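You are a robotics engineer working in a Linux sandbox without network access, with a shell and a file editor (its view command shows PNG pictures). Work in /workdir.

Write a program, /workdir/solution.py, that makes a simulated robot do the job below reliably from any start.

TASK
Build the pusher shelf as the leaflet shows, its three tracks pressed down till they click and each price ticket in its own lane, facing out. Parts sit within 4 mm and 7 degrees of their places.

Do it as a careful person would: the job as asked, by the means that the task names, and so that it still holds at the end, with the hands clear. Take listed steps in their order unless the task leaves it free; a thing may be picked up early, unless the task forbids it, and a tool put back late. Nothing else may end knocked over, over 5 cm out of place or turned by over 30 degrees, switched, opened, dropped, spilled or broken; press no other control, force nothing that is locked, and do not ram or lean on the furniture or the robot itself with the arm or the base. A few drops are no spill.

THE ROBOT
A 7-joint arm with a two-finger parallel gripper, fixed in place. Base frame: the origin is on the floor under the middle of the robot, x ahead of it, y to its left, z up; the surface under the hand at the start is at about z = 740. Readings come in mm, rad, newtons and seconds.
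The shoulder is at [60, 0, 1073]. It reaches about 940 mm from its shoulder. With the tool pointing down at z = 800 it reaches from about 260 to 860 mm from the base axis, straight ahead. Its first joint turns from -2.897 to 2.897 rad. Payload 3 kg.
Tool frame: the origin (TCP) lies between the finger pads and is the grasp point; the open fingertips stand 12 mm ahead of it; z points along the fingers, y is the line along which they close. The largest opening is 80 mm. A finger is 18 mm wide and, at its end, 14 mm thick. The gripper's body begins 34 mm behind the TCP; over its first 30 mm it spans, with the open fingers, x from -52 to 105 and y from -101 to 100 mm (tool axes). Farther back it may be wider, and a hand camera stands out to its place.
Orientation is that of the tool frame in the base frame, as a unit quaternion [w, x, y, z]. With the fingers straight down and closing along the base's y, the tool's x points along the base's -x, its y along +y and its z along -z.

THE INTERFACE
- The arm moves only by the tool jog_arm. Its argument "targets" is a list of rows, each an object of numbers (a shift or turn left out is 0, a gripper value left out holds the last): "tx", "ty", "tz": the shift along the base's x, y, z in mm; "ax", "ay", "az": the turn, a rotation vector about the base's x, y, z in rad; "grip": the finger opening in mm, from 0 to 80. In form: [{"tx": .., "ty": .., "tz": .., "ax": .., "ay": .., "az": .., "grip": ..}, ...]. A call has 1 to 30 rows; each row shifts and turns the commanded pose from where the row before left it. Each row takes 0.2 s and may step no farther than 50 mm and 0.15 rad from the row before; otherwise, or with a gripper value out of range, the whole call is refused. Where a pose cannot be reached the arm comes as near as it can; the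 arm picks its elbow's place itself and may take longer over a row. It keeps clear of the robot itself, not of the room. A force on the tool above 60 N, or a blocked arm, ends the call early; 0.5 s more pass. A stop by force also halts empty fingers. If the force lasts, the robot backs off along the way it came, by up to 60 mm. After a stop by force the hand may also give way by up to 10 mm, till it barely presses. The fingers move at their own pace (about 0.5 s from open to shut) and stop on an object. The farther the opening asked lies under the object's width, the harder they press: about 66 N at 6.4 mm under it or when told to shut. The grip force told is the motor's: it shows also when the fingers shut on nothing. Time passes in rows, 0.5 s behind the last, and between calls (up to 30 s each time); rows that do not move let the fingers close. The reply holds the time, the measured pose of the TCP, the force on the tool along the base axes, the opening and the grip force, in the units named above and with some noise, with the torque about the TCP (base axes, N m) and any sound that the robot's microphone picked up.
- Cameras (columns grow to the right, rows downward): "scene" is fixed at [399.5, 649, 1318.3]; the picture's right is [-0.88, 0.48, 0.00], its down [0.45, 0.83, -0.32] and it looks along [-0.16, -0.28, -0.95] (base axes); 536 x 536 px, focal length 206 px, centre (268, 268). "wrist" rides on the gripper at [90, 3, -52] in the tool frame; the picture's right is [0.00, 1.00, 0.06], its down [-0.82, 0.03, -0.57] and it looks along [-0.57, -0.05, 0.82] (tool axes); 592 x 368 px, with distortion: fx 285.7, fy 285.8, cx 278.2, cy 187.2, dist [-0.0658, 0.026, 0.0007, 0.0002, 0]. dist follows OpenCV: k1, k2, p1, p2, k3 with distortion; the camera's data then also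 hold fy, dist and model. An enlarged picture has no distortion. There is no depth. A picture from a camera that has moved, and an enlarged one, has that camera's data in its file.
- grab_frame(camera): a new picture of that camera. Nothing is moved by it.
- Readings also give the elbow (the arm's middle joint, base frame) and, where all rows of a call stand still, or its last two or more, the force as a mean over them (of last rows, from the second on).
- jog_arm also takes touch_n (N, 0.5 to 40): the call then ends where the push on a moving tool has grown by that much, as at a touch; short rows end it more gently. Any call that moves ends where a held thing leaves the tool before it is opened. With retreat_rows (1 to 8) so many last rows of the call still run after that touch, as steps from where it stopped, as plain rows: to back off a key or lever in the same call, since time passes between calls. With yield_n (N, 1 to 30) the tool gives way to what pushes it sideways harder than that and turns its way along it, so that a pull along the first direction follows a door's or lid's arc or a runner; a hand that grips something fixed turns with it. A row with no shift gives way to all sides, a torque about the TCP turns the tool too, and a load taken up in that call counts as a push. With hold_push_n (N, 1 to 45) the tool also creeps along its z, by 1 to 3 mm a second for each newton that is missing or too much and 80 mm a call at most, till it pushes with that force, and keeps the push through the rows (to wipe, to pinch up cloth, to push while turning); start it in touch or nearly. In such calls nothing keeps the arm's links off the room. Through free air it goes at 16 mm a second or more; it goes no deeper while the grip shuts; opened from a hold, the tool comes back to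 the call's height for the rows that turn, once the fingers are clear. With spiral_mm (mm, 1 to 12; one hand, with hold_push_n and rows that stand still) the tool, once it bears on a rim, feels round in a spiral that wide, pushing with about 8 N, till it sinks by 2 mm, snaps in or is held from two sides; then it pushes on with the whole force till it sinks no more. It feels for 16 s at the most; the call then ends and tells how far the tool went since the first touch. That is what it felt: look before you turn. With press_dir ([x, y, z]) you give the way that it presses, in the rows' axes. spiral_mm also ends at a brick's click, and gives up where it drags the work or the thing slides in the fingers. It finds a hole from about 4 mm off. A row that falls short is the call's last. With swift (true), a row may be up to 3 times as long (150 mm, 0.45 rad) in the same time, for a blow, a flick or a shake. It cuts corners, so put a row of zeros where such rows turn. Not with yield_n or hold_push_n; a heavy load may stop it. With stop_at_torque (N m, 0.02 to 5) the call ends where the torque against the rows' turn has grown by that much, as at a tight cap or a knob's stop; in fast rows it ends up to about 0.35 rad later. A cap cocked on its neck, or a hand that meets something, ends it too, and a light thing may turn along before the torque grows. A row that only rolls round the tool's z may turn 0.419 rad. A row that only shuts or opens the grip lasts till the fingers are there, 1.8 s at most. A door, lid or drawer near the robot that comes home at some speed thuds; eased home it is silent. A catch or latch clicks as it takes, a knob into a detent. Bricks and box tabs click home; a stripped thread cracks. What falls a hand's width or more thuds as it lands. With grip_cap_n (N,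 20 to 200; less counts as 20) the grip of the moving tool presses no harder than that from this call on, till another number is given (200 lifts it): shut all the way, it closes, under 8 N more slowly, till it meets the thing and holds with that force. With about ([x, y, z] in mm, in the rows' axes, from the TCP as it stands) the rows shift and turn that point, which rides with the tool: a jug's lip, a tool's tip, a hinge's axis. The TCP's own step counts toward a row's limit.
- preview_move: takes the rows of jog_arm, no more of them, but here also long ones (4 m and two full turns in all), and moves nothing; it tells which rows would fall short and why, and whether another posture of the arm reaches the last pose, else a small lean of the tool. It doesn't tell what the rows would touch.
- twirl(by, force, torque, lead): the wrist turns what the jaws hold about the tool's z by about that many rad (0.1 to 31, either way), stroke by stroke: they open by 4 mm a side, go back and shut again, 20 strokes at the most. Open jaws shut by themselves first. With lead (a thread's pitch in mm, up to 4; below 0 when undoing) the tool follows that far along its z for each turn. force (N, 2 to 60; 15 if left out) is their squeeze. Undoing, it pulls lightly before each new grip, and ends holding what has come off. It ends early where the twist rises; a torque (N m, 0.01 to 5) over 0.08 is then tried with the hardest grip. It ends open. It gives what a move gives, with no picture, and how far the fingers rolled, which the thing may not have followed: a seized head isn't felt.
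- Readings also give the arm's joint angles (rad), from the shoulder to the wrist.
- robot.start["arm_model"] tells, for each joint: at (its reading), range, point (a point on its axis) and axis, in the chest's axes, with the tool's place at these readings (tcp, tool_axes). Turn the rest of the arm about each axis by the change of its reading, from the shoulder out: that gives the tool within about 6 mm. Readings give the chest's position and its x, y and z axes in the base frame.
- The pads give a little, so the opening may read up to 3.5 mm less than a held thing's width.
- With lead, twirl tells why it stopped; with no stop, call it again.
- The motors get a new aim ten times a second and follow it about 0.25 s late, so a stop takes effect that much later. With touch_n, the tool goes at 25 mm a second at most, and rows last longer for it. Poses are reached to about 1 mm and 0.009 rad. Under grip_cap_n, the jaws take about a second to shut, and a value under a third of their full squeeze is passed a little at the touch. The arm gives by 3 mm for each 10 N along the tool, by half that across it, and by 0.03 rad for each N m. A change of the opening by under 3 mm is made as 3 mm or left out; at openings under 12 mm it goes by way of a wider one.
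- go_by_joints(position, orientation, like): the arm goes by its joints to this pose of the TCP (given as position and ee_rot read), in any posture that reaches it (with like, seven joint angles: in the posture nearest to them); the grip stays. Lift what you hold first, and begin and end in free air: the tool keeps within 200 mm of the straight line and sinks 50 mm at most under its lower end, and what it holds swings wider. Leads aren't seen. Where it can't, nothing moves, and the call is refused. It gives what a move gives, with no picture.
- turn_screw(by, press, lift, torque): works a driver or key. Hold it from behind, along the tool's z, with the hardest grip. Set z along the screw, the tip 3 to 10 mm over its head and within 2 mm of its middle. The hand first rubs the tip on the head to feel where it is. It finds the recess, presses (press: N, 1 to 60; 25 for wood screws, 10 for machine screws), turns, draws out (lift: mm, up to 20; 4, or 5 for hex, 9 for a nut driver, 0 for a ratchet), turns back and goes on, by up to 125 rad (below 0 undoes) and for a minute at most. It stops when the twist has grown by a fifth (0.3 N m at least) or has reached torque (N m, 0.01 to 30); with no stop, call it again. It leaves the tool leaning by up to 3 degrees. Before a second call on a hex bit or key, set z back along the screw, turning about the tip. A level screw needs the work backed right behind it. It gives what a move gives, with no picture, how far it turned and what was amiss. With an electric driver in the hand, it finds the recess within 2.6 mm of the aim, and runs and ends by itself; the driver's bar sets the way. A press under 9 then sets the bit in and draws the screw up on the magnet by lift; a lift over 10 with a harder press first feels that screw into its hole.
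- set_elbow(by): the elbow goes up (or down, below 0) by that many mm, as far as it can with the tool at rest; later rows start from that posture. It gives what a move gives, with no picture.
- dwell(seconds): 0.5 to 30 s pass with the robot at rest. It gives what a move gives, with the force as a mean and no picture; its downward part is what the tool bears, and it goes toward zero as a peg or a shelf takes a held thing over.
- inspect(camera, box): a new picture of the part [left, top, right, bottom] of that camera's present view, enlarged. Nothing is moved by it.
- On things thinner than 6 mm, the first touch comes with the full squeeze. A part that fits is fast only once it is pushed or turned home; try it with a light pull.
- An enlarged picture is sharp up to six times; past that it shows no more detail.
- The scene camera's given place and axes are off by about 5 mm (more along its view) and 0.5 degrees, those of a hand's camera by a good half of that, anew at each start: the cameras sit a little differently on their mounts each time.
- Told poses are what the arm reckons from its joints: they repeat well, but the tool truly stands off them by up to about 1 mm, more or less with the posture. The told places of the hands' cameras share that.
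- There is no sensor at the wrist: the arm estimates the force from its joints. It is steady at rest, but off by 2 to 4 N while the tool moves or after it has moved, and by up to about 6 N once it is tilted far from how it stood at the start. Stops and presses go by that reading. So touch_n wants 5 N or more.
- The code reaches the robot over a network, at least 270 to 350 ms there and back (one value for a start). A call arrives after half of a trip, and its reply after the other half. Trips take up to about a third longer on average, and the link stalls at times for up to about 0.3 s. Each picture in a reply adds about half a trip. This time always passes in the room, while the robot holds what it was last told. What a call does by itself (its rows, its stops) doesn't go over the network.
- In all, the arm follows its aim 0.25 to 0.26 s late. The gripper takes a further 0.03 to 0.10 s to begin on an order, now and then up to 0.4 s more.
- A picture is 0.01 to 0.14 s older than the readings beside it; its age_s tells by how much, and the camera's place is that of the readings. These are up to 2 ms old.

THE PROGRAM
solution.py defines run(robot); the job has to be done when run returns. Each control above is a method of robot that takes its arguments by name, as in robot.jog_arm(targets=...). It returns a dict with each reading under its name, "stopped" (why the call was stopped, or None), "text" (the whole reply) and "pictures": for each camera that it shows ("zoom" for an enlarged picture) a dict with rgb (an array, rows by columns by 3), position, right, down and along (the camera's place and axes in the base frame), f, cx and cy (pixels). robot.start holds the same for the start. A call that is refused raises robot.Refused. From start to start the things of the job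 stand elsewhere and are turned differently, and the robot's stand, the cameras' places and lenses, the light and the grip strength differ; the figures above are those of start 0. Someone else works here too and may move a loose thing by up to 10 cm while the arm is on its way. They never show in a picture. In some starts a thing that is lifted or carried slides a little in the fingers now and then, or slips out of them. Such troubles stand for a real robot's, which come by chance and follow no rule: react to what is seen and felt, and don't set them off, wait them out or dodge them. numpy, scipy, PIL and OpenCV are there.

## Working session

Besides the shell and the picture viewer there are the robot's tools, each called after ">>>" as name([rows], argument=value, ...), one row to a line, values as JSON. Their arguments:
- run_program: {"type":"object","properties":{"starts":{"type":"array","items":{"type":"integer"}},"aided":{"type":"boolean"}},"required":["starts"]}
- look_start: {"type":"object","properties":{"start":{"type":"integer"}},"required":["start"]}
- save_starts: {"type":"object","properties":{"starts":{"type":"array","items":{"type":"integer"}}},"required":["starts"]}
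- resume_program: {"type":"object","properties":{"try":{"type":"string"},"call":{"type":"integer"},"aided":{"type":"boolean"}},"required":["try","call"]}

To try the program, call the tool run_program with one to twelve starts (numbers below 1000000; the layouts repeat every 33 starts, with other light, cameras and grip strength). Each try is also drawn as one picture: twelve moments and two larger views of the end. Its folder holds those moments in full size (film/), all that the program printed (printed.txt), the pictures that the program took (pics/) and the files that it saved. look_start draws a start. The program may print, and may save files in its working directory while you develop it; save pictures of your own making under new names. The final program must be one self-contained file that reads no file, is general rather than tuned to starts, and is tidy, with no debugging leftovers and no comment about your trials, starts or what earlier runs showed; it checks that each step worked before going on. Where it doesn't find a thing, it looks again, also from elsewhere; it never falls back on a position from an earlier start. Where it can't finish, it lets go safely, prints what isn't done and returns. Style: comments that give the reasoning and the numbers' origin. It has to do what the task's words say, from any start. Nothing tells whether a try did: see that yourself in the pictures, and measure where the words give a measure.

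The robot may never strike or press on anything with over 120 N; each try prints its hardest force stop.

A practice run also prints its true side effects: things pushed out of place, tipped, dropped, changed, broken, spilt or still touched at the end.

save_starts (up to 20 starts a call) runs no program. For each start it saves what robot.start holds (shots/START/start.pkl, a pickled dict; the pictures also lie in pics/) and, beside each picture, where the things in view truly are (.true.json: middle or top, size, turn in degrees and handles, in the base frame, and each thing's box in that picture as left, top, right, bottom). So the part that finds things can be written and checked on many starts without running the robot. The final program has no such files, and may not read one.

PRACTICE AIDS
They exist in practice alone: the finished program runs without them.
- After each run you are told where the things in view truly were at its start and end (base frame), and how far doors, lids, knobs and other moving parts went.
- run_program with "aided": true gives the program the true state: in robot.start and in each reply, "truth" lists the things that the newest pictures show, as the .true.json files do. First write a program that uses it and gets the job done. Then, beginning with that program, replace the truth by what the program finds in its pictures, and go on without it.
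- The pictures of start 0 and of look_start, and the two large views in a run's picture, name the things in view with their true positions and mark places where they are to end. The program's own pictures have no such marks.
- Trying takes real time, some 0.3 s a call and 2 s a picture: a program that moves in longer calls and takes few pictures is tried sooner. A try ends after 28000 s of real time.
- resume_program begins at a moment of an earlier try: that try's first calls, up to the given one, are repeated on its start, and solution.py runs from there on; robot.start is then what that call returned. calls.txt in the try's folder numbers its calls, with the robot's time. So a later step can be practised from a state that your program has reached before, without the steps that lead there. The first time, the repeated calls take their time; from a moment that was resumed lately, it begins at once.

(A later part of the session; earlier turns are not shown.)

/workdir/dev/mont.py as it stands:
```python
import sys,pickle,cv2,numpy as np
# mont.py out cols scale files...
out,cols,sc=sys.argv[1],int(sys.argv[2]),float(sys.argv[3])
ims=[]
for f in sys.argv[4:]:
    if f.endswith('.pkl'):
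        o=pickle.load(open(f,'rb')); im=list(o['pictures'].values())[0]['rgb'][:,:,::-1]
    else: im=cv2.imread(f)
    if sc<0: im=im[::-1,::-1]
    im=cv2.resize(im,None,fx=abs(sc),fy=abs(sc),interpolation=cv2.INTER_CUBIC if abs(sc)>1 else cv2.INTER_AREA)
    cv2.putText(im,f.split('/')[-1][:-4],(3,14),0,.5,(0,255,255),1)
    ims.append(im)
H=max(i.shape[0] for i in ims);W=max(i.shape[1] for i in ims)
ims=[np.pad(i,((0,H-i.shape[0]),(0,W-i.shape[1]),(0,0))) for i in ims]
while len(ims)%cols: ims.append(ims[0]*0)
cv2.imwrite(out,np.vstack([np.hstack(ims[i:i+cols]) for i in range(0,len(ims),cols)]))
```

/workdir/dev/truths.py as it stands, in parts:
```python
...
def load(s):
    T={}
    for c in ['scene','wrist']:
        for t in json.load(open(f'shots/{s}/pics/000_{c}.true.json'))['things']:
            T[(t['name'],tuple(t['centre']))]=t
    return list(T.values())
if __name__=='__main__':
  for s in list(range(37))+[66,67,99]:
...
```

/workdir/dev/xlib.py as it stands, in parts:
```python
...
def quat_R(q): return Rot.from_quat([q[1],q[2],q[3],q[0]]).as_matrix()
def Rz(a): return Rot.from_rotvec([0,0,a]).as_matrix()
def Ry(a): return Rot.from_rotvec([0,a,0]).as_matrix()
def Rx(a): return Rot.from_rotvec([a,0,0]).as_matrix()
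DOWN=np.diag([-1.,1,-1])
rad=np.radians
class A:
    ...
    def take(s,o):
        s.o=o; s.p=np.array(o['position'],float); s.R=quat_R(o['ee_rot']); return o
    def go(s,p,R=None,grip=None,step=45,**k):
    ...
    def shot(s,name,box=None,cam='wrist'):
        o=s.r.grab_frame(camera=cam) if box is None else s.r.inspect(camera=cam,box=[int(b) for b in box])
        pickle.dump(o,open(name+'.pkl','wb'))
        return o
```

View /workdir/pics/m.jpg

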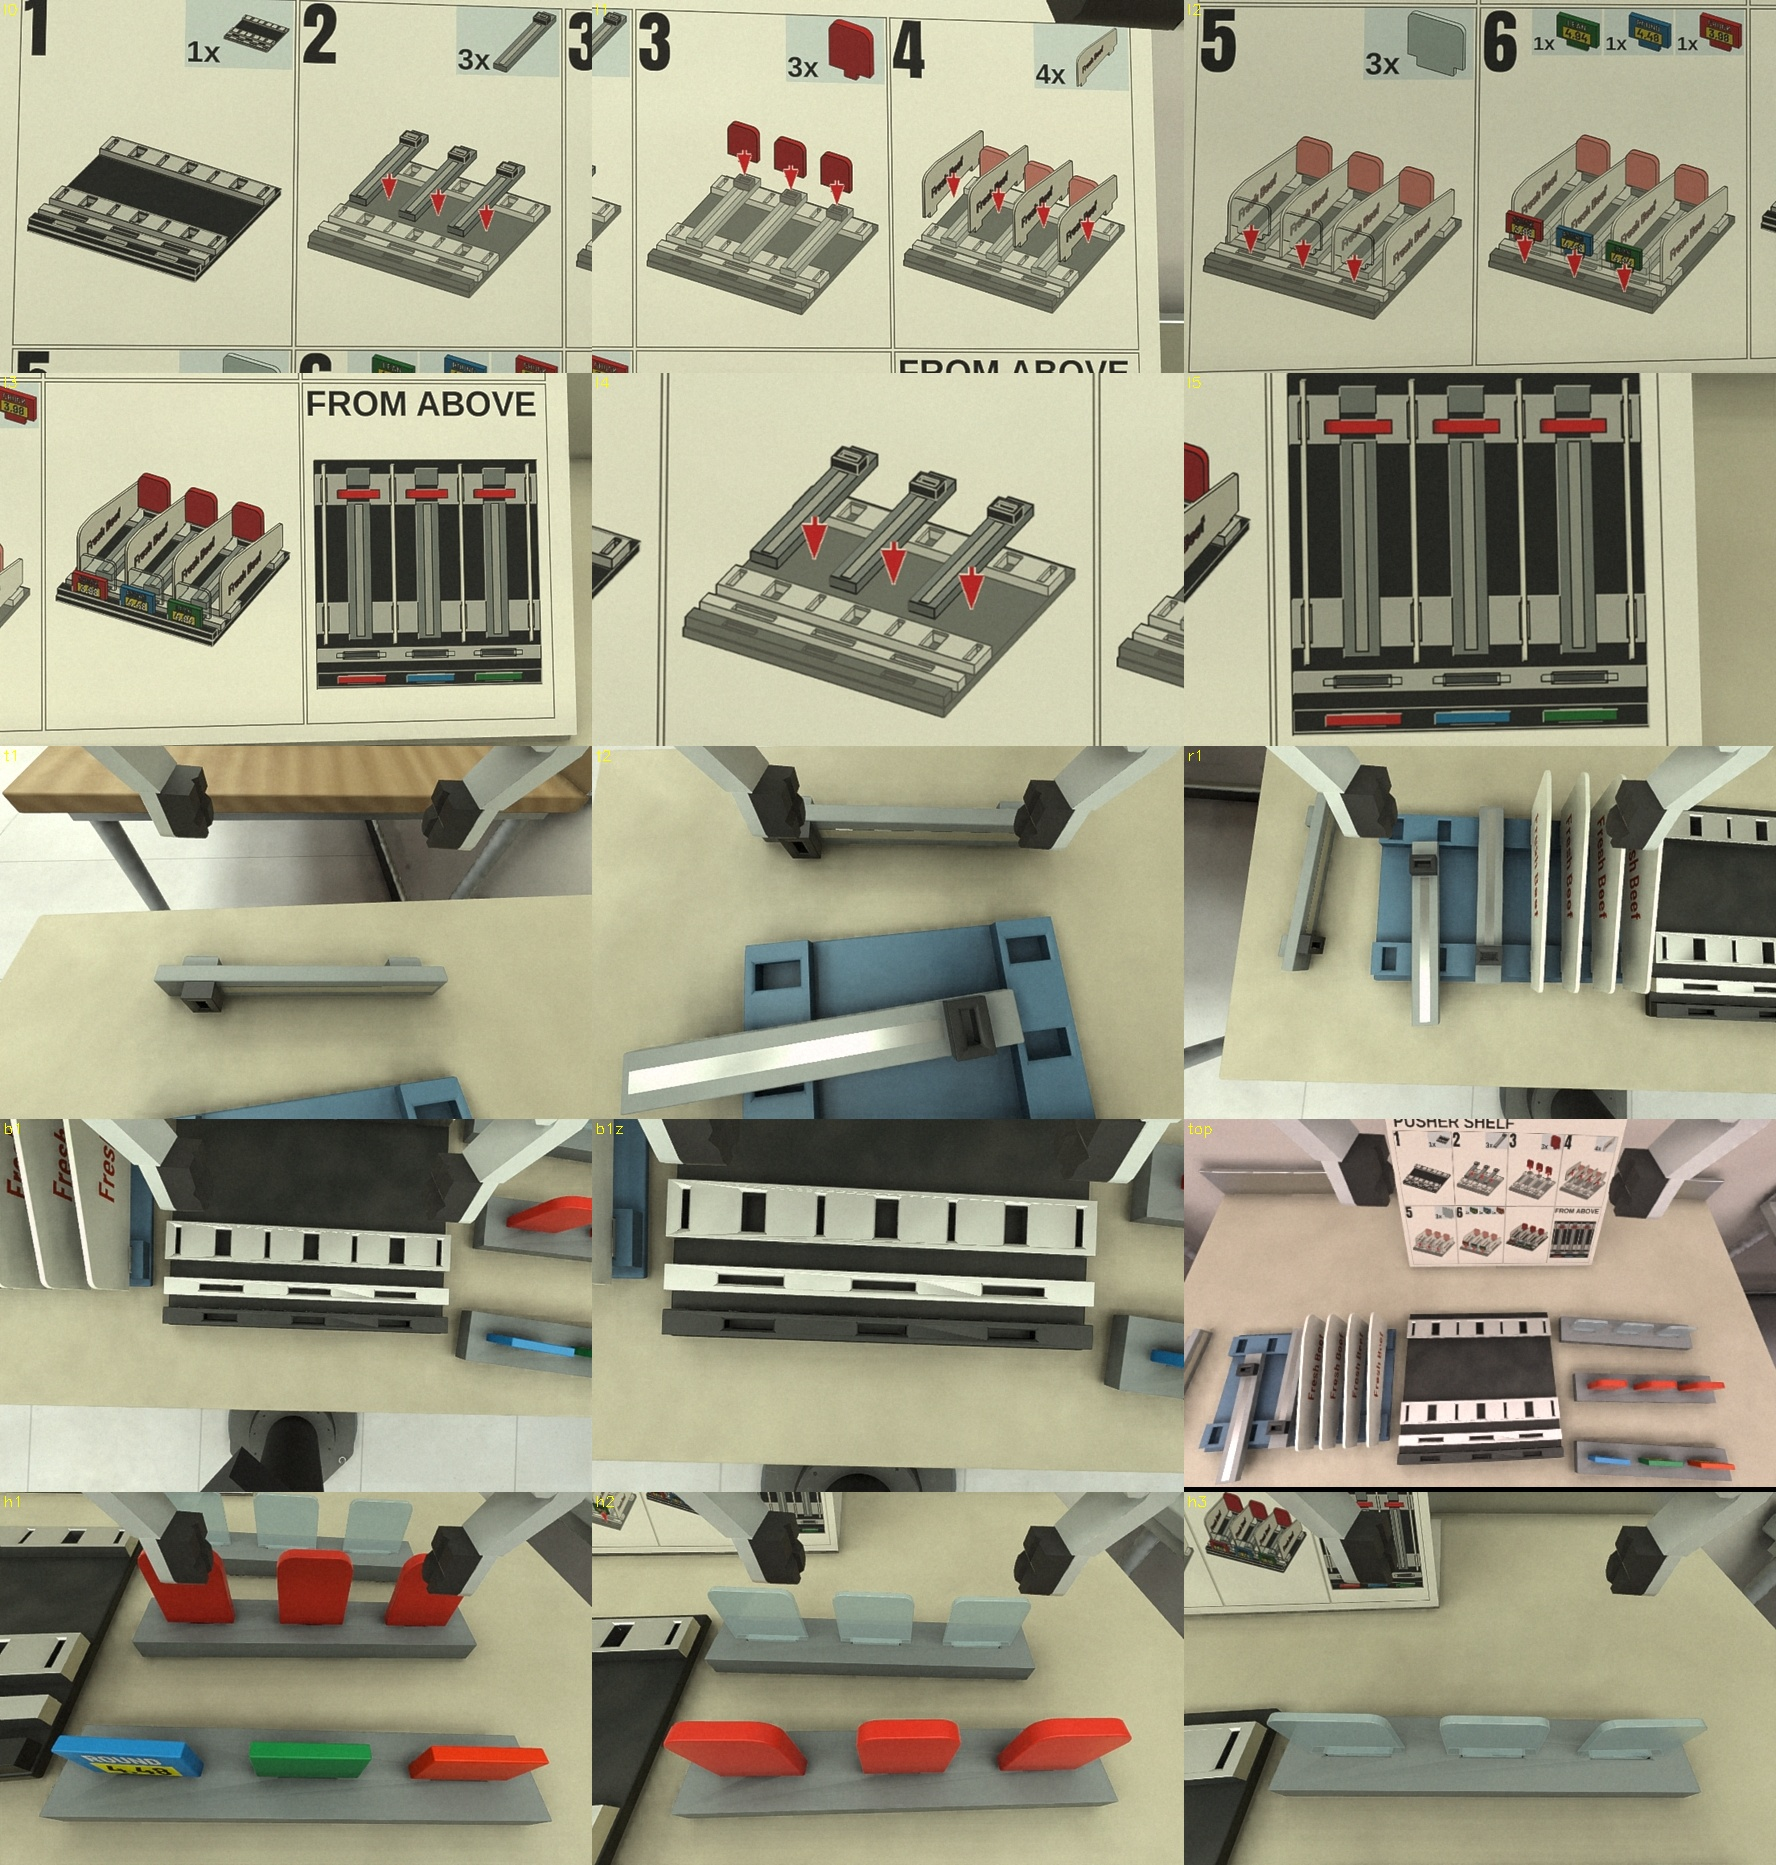

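View /workdir/pics/m2.jpg

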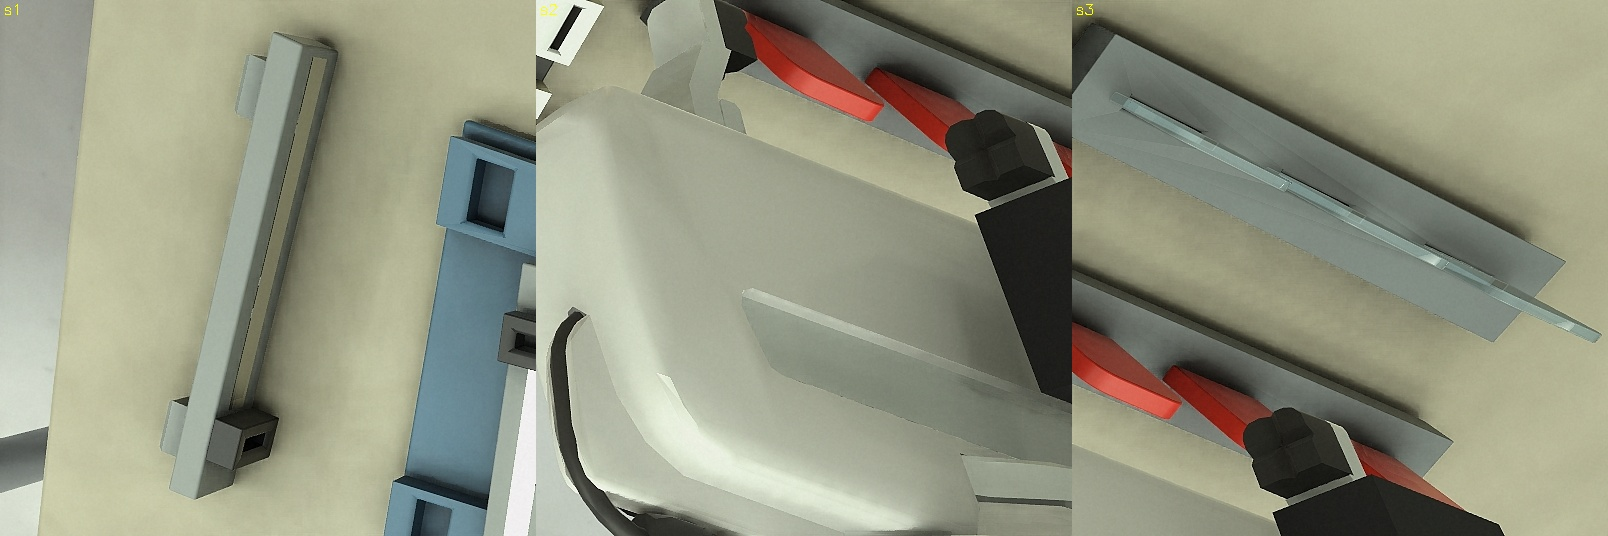

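```bash
cd /workdir; cat >> dev/xlib.py <<'E'
    def look(s,name,tgt,dist,yaw,tilt,half=None,roll=0):
        c=s.r.start['pictures']['wrist']; R0=quat_R(s.r.start['ee_rot']); p0=np.array(s.r.start['position'])
        cp=R0.T@(c['position']-p0); C=R0.T@np.c_[c['right'],c['down'],c['along']]
        R=Rz(rad(yaw))@Ry(rad(tilt))@Rx(rad(roll))@DOWN
        ray=np.array([0,-.12,1.]); ray/=np.linalg.norm(ray)
        p=np.array(tgt)-R@(cp+C@ray*dist)
        q=Rot.from_matrix(R).as_quat()
        try:
            o=s.take(s.r.go_by_joints(position=list(map(float,p)),orientation=[q[3],q[0],q[1],q[2]]))
        except s.r.Refused as e:
            print(name,'refused',e); return
        print(name,np.round(p),np.round(s.p-p,1),o['stopped'],o['joint angles'],o['time'])
        if half is None: box=[0,0,592,368]
        else:
            h=half/dist*c['f']; u,v=c['cx'],c['cy']-.12*c['f']; box=[max(0,u-1.6*h),max(0,v-h),min(592,u+1.6*h),v+h]
        o=s.r.inspect(camera='wrist',box=[int(b) for b in box]); o['tool']=(s.p,s.R); o['q']=s.o['joint angles']
        pickle.dump(o,open(name+'.pkl','wb'))
E
cat dev/xlib.py > solution.py; cat >> solution.py <<'E'
def run(robot):
    a=A(robot)
    P=[444,353,760]
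    for i,(d,yaw,tilt) in enumerate([(330,41,25),(330,41,-10),(330,131,0),(330,131,25),(330,-49,0),(330,-49,25),(300,221,20),(480,41,20)]):
        a.look(f'p{i}',P,d,yaw,tilt,half=165)
    ex=Rz(rad(-49))
    for i,(x,y) in enumerate([(-70,-90),(70,-90),(70,100),(-70,100)]):
        a.look(f'pz{i}',P+ex@[x,y,0],260,41,25,half=55)
    a.look('pz4',P+ex@[120,-90,-5],260,131,-20,half=55)
    a.look('pz5',P+ex@[70,-120,-5],260,41,-20,half=45)
    for i,(yaw,tilt) in enumerate([(125,0),(125,-20),(80,-10),(20,-10)]):
        a.look(f't{i}',[81,780,755],240,yaw,tilt,half=80)
    for i,(yaw,tilt) in enumerate([(132,20),(42,0),(-30,10)]):
        a.look(f'u{i}',[133,640,768],260,yaw,tilt,half=90)
    for i,(yaw,tilt) in enumerate([(132,-25),(132,10),(42,0),(80,-10)]):
        a.look(f'd{i}',[327,496,805],280,yaw,tilt,half=90)
    for n,T in [('pa',[579,164,790]),('st',[659,251,785]),('ti',[476,94,778])]:
        for i,(yaw,tilt) in enumerate([(35,-15),(35,25),(-30,0),(100,0)]):
            a.look(f'{n}{i}',T,240,yaw,tilt,half=50)
    for i,(yaw,tilt) in enumerate([(35,-10),(35,25),(-50,0),(110,0)]):
        a.look(f'ho{i}',[630,95,770],380,yaw,tilt,half=170)
E
```

```text
(no output)
```

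>>> run_program(starts=[0])

```text
start 0: the program ran to its end; ended at 153 s after 82 calls; force stops 0; side effects: none; picture: runs/006_start0/film.png
truly, at the start (base frame, mm): lane divider middle [327.0, 496.0, 798.0], turned 132.0 degrees; lane divider middle [302.0, 523.0, 798.0], turned 132.0 degrees; lane divider middle [277.0, 550.0, 798.0], turned 132.0 degrees; lane divider middle [252.0, 578.0, 798.0], turned 132.0 degrees; pusher paddle middle [579.0, 164.0, 788.0], turned -54.0 degrees; pusher paddle middle [635.0, 90.0, 788.0], turned 127.0 degrees; pusher paddle middle [691.0, 16.0, 788.0], turned 127.0 degrees; lane stop middle [659.0, 251.0, 782.0], turned 125.0 degrees; lane stop middle [712.0, 176.0, 782.0], turned 125.0 degrees; lane stop middle [766.0, 100.0, 782.0], turned -53.0 degrees; chuck price ticket middle [582.0, -59.0, 774.0], turned 125.0 degrees; round price ticket middle [476.0, 94.0, 774.0], turned -57.0 degrees; lean price ticket middle [529.0, 18.0, 774.0], turned 125.0 degrees; pusher track middle [217.0, 616.0, 768.0], turned 132.0 degrees; pusher track middle [81.0, 780.0, 755.0], turned 125.0 degrees; pusher track middle [133.0, 640.0, 768.0], turned -45.0 degrees
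truly, at the end (base frame, mm): lane divider middle [327.0, 496.0, 798.0], turned 132.0 degrees; lane divider middle [302.0, 523.0, 798.0], turned 132.0 degrees; lane divider middle [277.0, 550.0, 798.0], turned 132.0 degrees; lane divider middle [252.0, 578.0, 798.0], turned 132.0 degrees; pusher paddle middle [579.0, 164.0, 788.0], turned -54.0 degrees; pusher paddle middle [635.0, 90.0, 788.0], turned 127.0 degrees; pusher paddle middle [691.0, 16.0, 788.0], turned 127.0 degrees; lane stop middle [659.0, 251.0, 782.0], turned 125.0 degrees; lane stop middle [712.0, 176.0, 782.0], turned 125.0 degrees; lane stop middle [766.0, 100.0, 782.0], turned -53.0 degrees; chuck price ticket middle [582.0, -59.0, 774.0], turned 125.0 degrees; round price ticket middle [476.0, 94.0, 774.0], turned -57.0 degrees; lean price ticket middle [529.0, 18.0, 774.0], turned 125.0 degrees; pusher track middle [217.0, 616.0, 768.0], turned 132.0 degrees; pusher track middle [81.0, 780.0, 755.0], turned 125.0 degrees; pusher track middle [133.0, 640.0, 768.0], turned -45.0 degrees
64. 732. 908.] [-0.1  0.3  0. ] None [1.66, 0.663, -0.108, 1.585, 0.056, 0.726, 0.145] 66.4
t3 [ 31. 771. 908.] [-0.7  0.3 -0.4] None [2.079, 1.007, -0.709, 1.166, 0.466, 1.096, 1.1] 69.2
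u0 [106. 657. 946.] [-0.1  0.1 -0.4] None [1.281, 0.653, 0.375, 1.461, -0.454, 1.372, -0.531] 73.1
u1 [103. 625. 945.] [-0.6  0.4  0.5] None [1.881, 0.407, -0.412, 1.892, 0.204, 0.887, 0.637] 76.2
u2 [137. 648. 948.] [-0.3 -0.5 -0.2] None [2.203, 0.625, -0.913, 1.801, 0.785, 1.016, 1.475] 78.9
d0 [400. 400. 964.] [-0.3  0.   0.1] None [0.689, 0.087, 0.072, 2.276, 0.588, 0.857, -1.948] 85.0
d1 [ 324.  484. 1004.] [-0.4 -0.1 -0.5] None [1.353, 0.122, -0.243, 2.089, -0.155, 1.007, -1.105] 88.0
d2 [ 290.  476. 1000.] [-1.  -0.2  0.1] None [1.346, 0.026, -0.225, 2.231, 0.01, 0.885, 0.382] 91.7
d3 [304. 424. 990.] [-0.   0.   0.2] None [1.429, -0.138, -0.394, 2.496, 0.021, 0.607, -0.38] 94.5
pa0 [523. 134. 938.] [-0.5 -0.7 -0.4] None [0.986, -0.07, -0.714, 2.613, 0.12, 0.335, -0.45] 97.1
pa1 [613. 198. 944.] [-0.1  0.1 -0. ] None [0.475, 0.504, -0.117, 1.653, -0.051, 1.407, -0.232] 100.2
pa2 [564. 182. 950.] [-0.6  0.1 -0.1] None [0.759, 0.134, -0.414, 2.253, 0.075, 0.761, 0.819] 103.2
pa3 [575. 140. 950.] [-0.3  0.2 -0.5] None [0.049, 0.126, 0.22, 2.255, -0.044, 0.764, -1.447] 107.8
st0 [603. 221. 933.] [-0.5  0.2 -0.7] None [0.895, 0.25, -0.499, 2.25, 0.393, 0.445, -0.52] 111.0
st1 [693. 285. 939.] [ 0.1 -0.2 -0.3] None [0.463, 0.976, -0.038, 0.855, -0.042, 1.74, -0.176] 114.8
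st2 [644. 269. 945.] [-0.1 -0.  -0. ] None [0.899, 0.475, -0.518, 1.822, 0.286, 0.922, 0.777] 117.9
st3 [655. 227. 945.] [ 0.1 -0.2  0.1] None [-0.243, 0.501, 0.677, 1.845, -0.387, 0.929, -1.133] 122.0
ti0 [420.  64. 926.] [-0.5 -0.2 -0.1] None [-0.707, -0.579, 1.037, 2.875, 1.141, 0.63, -1.271] 125.6
ti1 [510. 128. 932.] [-0.2 -0.6 -0.1] None [0.468, 0.19, -0.15, 2.166, -0.103, 1.208, -0.239] 129.1
ti2 [461. 112. 938.] [-0.4  0.4  0.4] None [-0.312, -0.206, 0.607, 2.651, 0.187, 0.667, 0.667] 131.9
ti3 [472.  70. 938.] [-0.1 -0.2 -0. ] None [0.586, -0.182, -0.431, 2.649, -0.124, 0.658, -1.491] 136.4
ho0 [ 510.   30. 1034.] [-0.3  0.   0. ] None [-0.15, -0.318, 0.19, 2.55, 0.225, 0.77, -0.724] 139.2
ho1 [ 654.  130. 1064.] [ 0.  -0.1  0.3] None [0.335, 0.471, -0.089, 1.391, -0.113, 1.688, -0.354] 142.7
ho2 [ 585.  172. 1053.] [-0.1 -0.1 -0.3] None [0.407, 0.031, -0.093, 2.079, 0.009, 1.03, 1.18] 146.3
ho3 [ 646.    7. 1053.] [-0.  -0.1  0.1] None [-0.22, 0.133, 0.241, 1.951, -0.037, 1.063, -1.881] 152.0
```

```bash
cd /workdir; cat dev/xlib.py > solution.py; cat >> solution.py <<'E'
def run(robot):
    a=A(robot)
    c=robot.start['pictures']['scene']
    T=np.array([520,100,1230.])
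    az=np.arctan2(*(T-c['position'])[[1,0]])
    def sh(name,dz,half):
        d=a.p+[0,0,dz]-c['position']; z=d@c['along']; u=c['cx']+c['f']*d@c['right']/z; v=c['cy']+c['f']*d@c['down']/z; h=half*c['f']/z
        o=robot.inspect(camera='scene',box=[int(x) for x in (u-h,max(0,v-h),u+h,v+h)]); o['tool']=(a.p,a.R); o['w']=a.o['gripper_width']
        pickle.dump(o,open(name+'.pkl','wb'))
    a.go(T,Rz(az)@DOWN); sh('g0',80,150)
    a.go(T,Rz(az+np.pi/2)@DOWN); sh('g1',80,150); sh('g2',15,45)
    a.go(T,Rz(az+np.pi*.999)@DOWN,grip=20); sh('g3',80,150); sh('g4',15,45)
    a.shot('f20',[170,210,430,368])
    a.go(T,grip=0);a.go(T,grip=0); print(a.o['text']); a.shot('f0',[170,210,430,368])
    a.go([200,550,1230],Rz(1.2)@DOWN)
    a.go([52,648,1230],touch_n=8)
E
```

```text
(no output)
```

>>> run_program(starts=[1])

```text
start 1: the program ran to its end; ended at 26 s after 14 calls; force stops 0; side effects: none; picture: runs/007_start1/film.png
truly, at the start (base frame, mm): lane divider middle [606.0, 327.0, 797.0], turned 102.0 degrees; lane divider middle [598.0, 361.0, 797.0], turned 102.0 degrees; lane divider middle [591.0, 396.0, 797.0], turned 102.0 degrees; lane divider middle [583.0, 430.0, 797.0], turned 102.0 degrees; pusher paddle middle [539.0, -139.0, 788.0], turned -72.0 degrees; pusher paddle middle [566.0, -224.0, 788.0], turned 107.0 degrees; pusher paddle middle [593.0, -309.0, 788.0], turned 107.0 degrees; lane stop middle [800.0, -282.0, 782.0], turned 84.0 degrees; lane stop middle [809.0, -194.0, 782.0], turned -96.0 degrees; lane stop middle [818.0, -105.0, 782.0], turned -96.0 degrees; chuck price ticket middle [712.0, -167.0, 774.0], turned -90.0 degrees; round price ticket middle [712.0, -78.0, 774.0], turned -90.0 degrees; lean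 price ticket middle [712.0, -256.0, 774.0], turned -90.0 degrees; pusher track middle [573.0, 480.0, 769.0], turned 102.0 degrees; pusher track middle [561.0, 534.0, 769.0], turned 102.0 degrees; pusher track middle [456.0, 632.0, 756.0], turned -68.0 degrees
truly, at the end (base frame, mm): lane divider middle [598.0, 361.0, 797.0], turned 102.0 degrees; lane divider middle [591.0, 396.0, 797.0], turned 102.0 degrees; lane divider middle [583.0, 430.0, 797.0], turned 102.0 degrees; pusher track middle [573.0, 480.0, 769.0], turned 102.0 degrees; pusher track middle [561.0, 534.0, 769.0], turned 102.0 degrees; pusher track middle [456.0, 632.0, 756.0], turned -68.0 degrees
go [ 520.  100. 1230.] -> [ 520.    99.7 1230. ] [ 0.003 -0.003  0.003] None [-0.2, 0.3, 1.0] [-0.065, -0.288, 0.237, 1.963, 0.065, 1.463, 1.025] t 2.1 []
go [ 520.  100. 1230.] -> [ 520.2   99.9 1229.8] [-0.005 -0.004 -0.008] None [0.7, -0.2, -0.1] [0.124, -0.279, 0.075, 1.965, 0.028, 1.459, -0.522] t 5.8 []
go [ 520.  100. 1230.] -> [ 520.4  100.2 1229.6] [ 0.001 -0.003  0.002] None [-0.5, -0.6, 0.2] [0.302, -0.278, -0.075, 1.965, -0.019, 1.457, -2.042] t 10.0 []
go [ 520.  100. 1230.] -> [ 519.7   99.5 1230.2] [0.    0.    0.004] None [-0.2, -0.3, -0.3] [0.3, -0.281, -0.075, 1.965, -0.019, 1.459, -2.039] t 12.7 []
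go [ 520.  100. 1230.] -> [ 520.4  100.4 1230. ] [-0.001 -0.002  0.   ] None [-0.4, -0.3, -0.4] [0.302, -0.278, -0.075, 1.962, -0.019, 1.459, -2.037] t 13.7 []
time: 13.7
position: [520.4, 100.4, 1230.0]
ee_rot: [0.001, 0.906, -0.423, -0.002]
ft_force: [-0.4, -0.3, -0.4]
wrist_torque: [0.1, -0.03, 0.18]
gripper_width: 0.0
finger_force: 22.1
joint angles: [0.302, -0.278, -0.075, 1.962, -0.019, 1.459, -2.037]
elbow: [55.0, -7.9, 1399.1]
joints allow a turn about the tool's z of: [4.189, -1.571]
chest position: [-0.0, -0.1, 1072.9]
chest axes: [[1.0, 0.0, 0.0], [0.0, 1.0, 0.0], [0.0, 0.0, 1.0]]
go [ 200  550 1230] -> [ 200.   550.  1230.3] [ 0.005  0.003 -0.008] None [-0.7, -0.6, 0.0] [0.527, 0.038, 0.813, 1.627, -0.031, 1.494, 0.136] t 17.8 []
go [  52  648 1230] -> [  52.1  647.9 1229.5] [-0.001 -0.003  0.   ] None [-0.4, -1.9, 0.0] [0.96, 0.438, 0.869, 1.215, -0.332, 1.634, 0.552] t 25.9 []
```

```bash
cd /workdir; cat > dev/g.py <<'E'
import pickle,numpy as np,cv2
R='runs/007_start1/'
def proj(c,P):
    d=P-c['position']; z=d@c['along']; return c['cx']-.5+c['f']*(d@c['right'])/z, c['cy']-.5+c['f']*(d@c['down'])/z
ims=[]
for n,ax,rng,zr,k,g in [('g1',0,130,(-230,30),2.3,20),('g3',1,130,(-230,30),2.3,20),('g4',1,40,(-60,20),7.475,10)]:
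    o=pickle.load(open(R+n+'.pkl','rb')); c=o['pictures']['zoom']; p,Rm=o['tool']
    A,Z=np.meshgrid(np.arange(598)/k-rng,np.arange(598)/k+zr[0])
    P=np.zeros(A.shape+(3,)); P[...,ax]=A; P[...,2]=Z
    u,v=proj(c,P@Rm.T+p); im=cv2.remap(c['rgb'][:,:,::-1].copy(),u.astype('f4'),v.astype('f4'),cv2.INTER_CUBIC)
    for a in range(-rng//g*g,rng,g):
        x=int((a+rng)*k); im[::4,x]=(0,0,255); cv2.putText(im,str(a),(x-10,12),0,.4,(255,0,0))
    for z in range(zr[0]//g*g+g,zr[1],g):
        y=int((z-zr[0])*k); im[y,::4]=(0,0,255); cv2.putText(im,str(z),(0,y),0,.4,(255,0,0))
    ims.append(im); print(Rm.T@(c['position']-p))
cv2.imwrite('pics/m.jpg',np.hstack(ims))
E
python3 dev/g.py; R=runs/006_start0; python3 dev/mont.py pics/m2.jpg 3 -1 runs/007_start1/f20.pkl $R/{pz1,pz2,pz4,t0,t2,d0,u0,ti0}.pkl
```

```text
[ -5.72970457 721.44421372 -85.04161906]
[-720.89145868    4.47419161  -89.08768947]
[-720.89145868    4.47419161  -89.08768947]
```

View /workdir/pics/m.jpg

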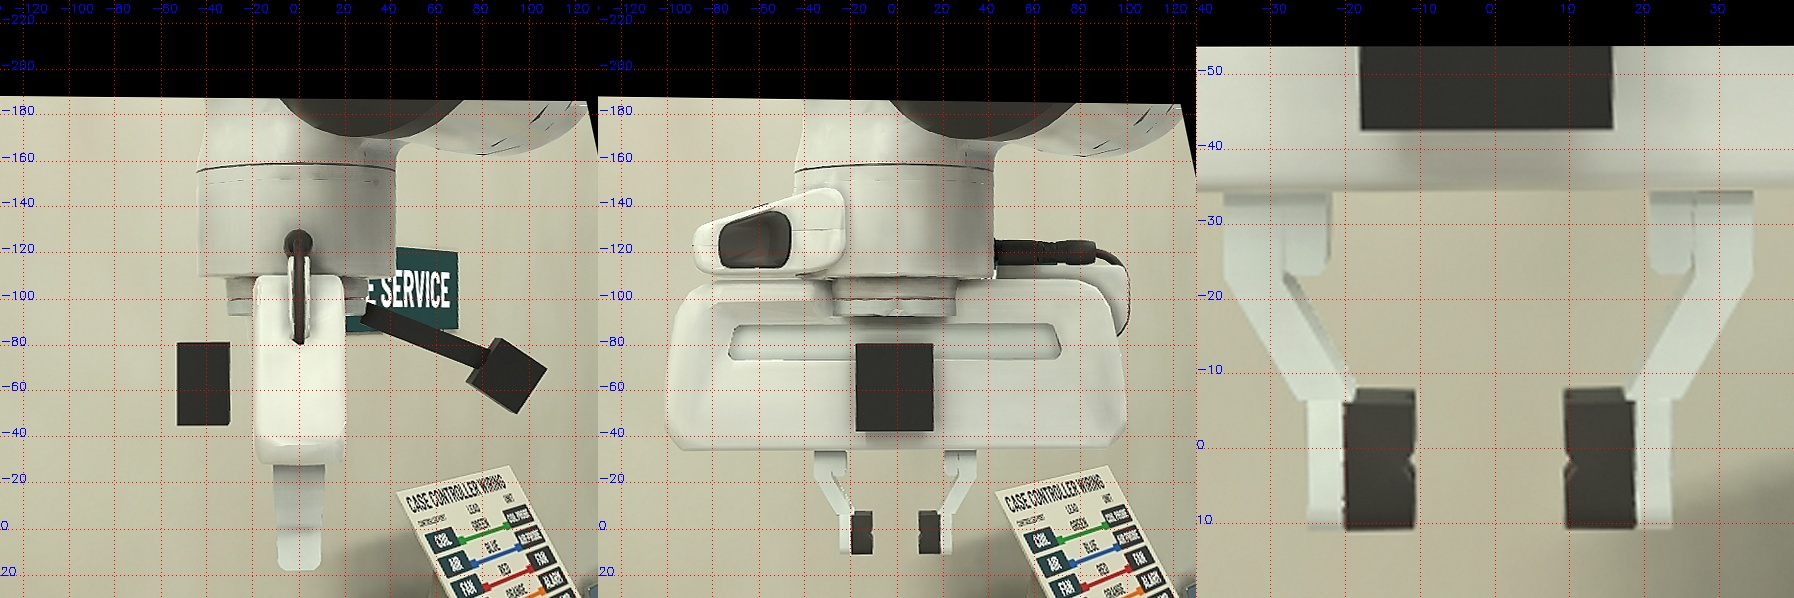

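View /workdir/pics/m2.jpg

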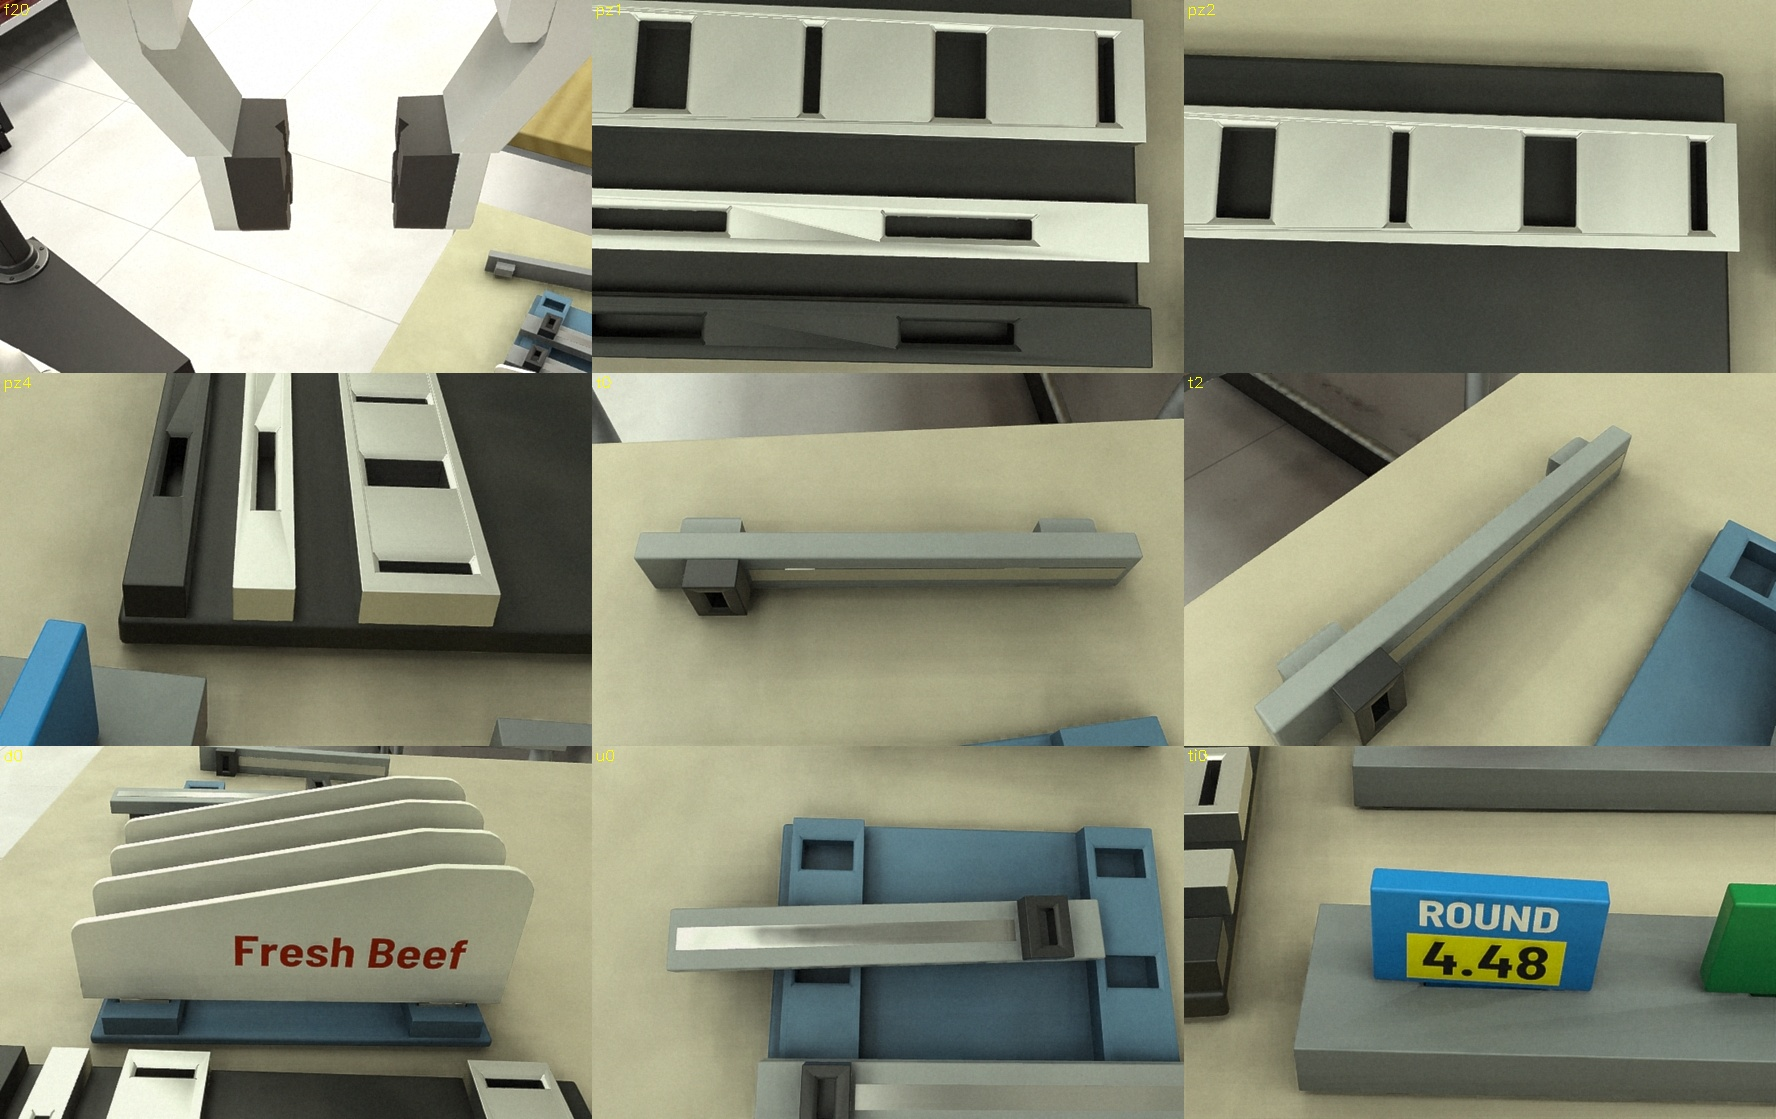

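```bash
cd /workdir; cat > dev/meas.py <<'E'
import pickle,numpy as np,cv2,sys
sys.path.insert(0,'dev')
from xlib import *
R='runs/006_start0/'
def proj(c,P):
    d=P-c['position']; z=d@c['along']; return c['cx']-.5+c['f']*(d@c['right'])/z, c['cy']-.5+c['f']*(d@c['down'])/z
S=1.053
def rect(n,O,ex,ey,xr,yr,k,g,c=None):
    if c is None: c=pickle.load(open(R+n+'.pkl','rb'))['pictures']['zoom']
    X,Y=np.meshgrid(np.arange(xr[0],xr[1],1/k),np.arange(yr[1],yr[0],-1/k))
    P=np.array(O)+S*(X[...,None]*ex+Y[...,None]*ey)
    u,v=proj(c,P); im=cv2.remap(c['rgb'][:,:,::-1].copy(),u.astype('f4'),v.astype('f4'),cv2.INTER_CUBIC)
    im=(255*(im/255.)**.7).astype('u1')
    for a in range(xr[0]//g*g+g,xr[1],g):
        x=int(round((a-xr[0])*k)); im[::5,x]=(0,0,255); cv2.putText(im,str(a),(x-10,12),0,.4,(255,0,0))
    for z in range(yr[0]//g*g+g,yr[1],g):
        y=int(round((yr[1]-z)*k)); im[y,::5]=(0,0,255); cv2.putText(im,str(z),(0,y),0,.4,(255,0,0))
    return im
def d(a): return np.array([np.cos(rad(a)),np.sin(rad(a)),0])
Z=np.array([0,0,1.])
def stack(ims,ax):
    m=max(i.shape[1-ax] for i in ims)
    return np.concatenate([np.pad(i,[(0,m-i.shape[0]) if ax==1 else (0,0),(0,m-i.shape[1]) if ax==0 else (0,0),(0,0)]) for i in ims],ax)
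if __name__=='__main__':
    a=rect('p0',[444,353,765],d(-49),d(41),(-135,135),(-145,145),3.4,20)
    b=rect('d0',np.array([327,496,749.5])-2*d(132),d(42),Z,(-115,115),(-15,100),3.6,10)
    c=rect('t0',[81,780,768],d(35),d(-55),(-115,115),(-30,30),3.6,10)
    e=rect('u0',[133,640,770],d(45),d(135),(-115,115),(-25,25),3.6,10)
    f=stack([rect(n,np.array(O)-t*d(35),d(-55),Z,(-55,45),(-15,80),4,10) for n,O,t in [('pa0',[579,164,750],5.3),('st0',[659,251,750],2.6),('ti0',[476,94,750],4.2)]],1)
    cv2.imwrite('pics/m.jpg',stack([stack([a,stack([b,c,e],0)],1),f],0))
E
python3 dev/meas.py
```

```text
(no output)
```

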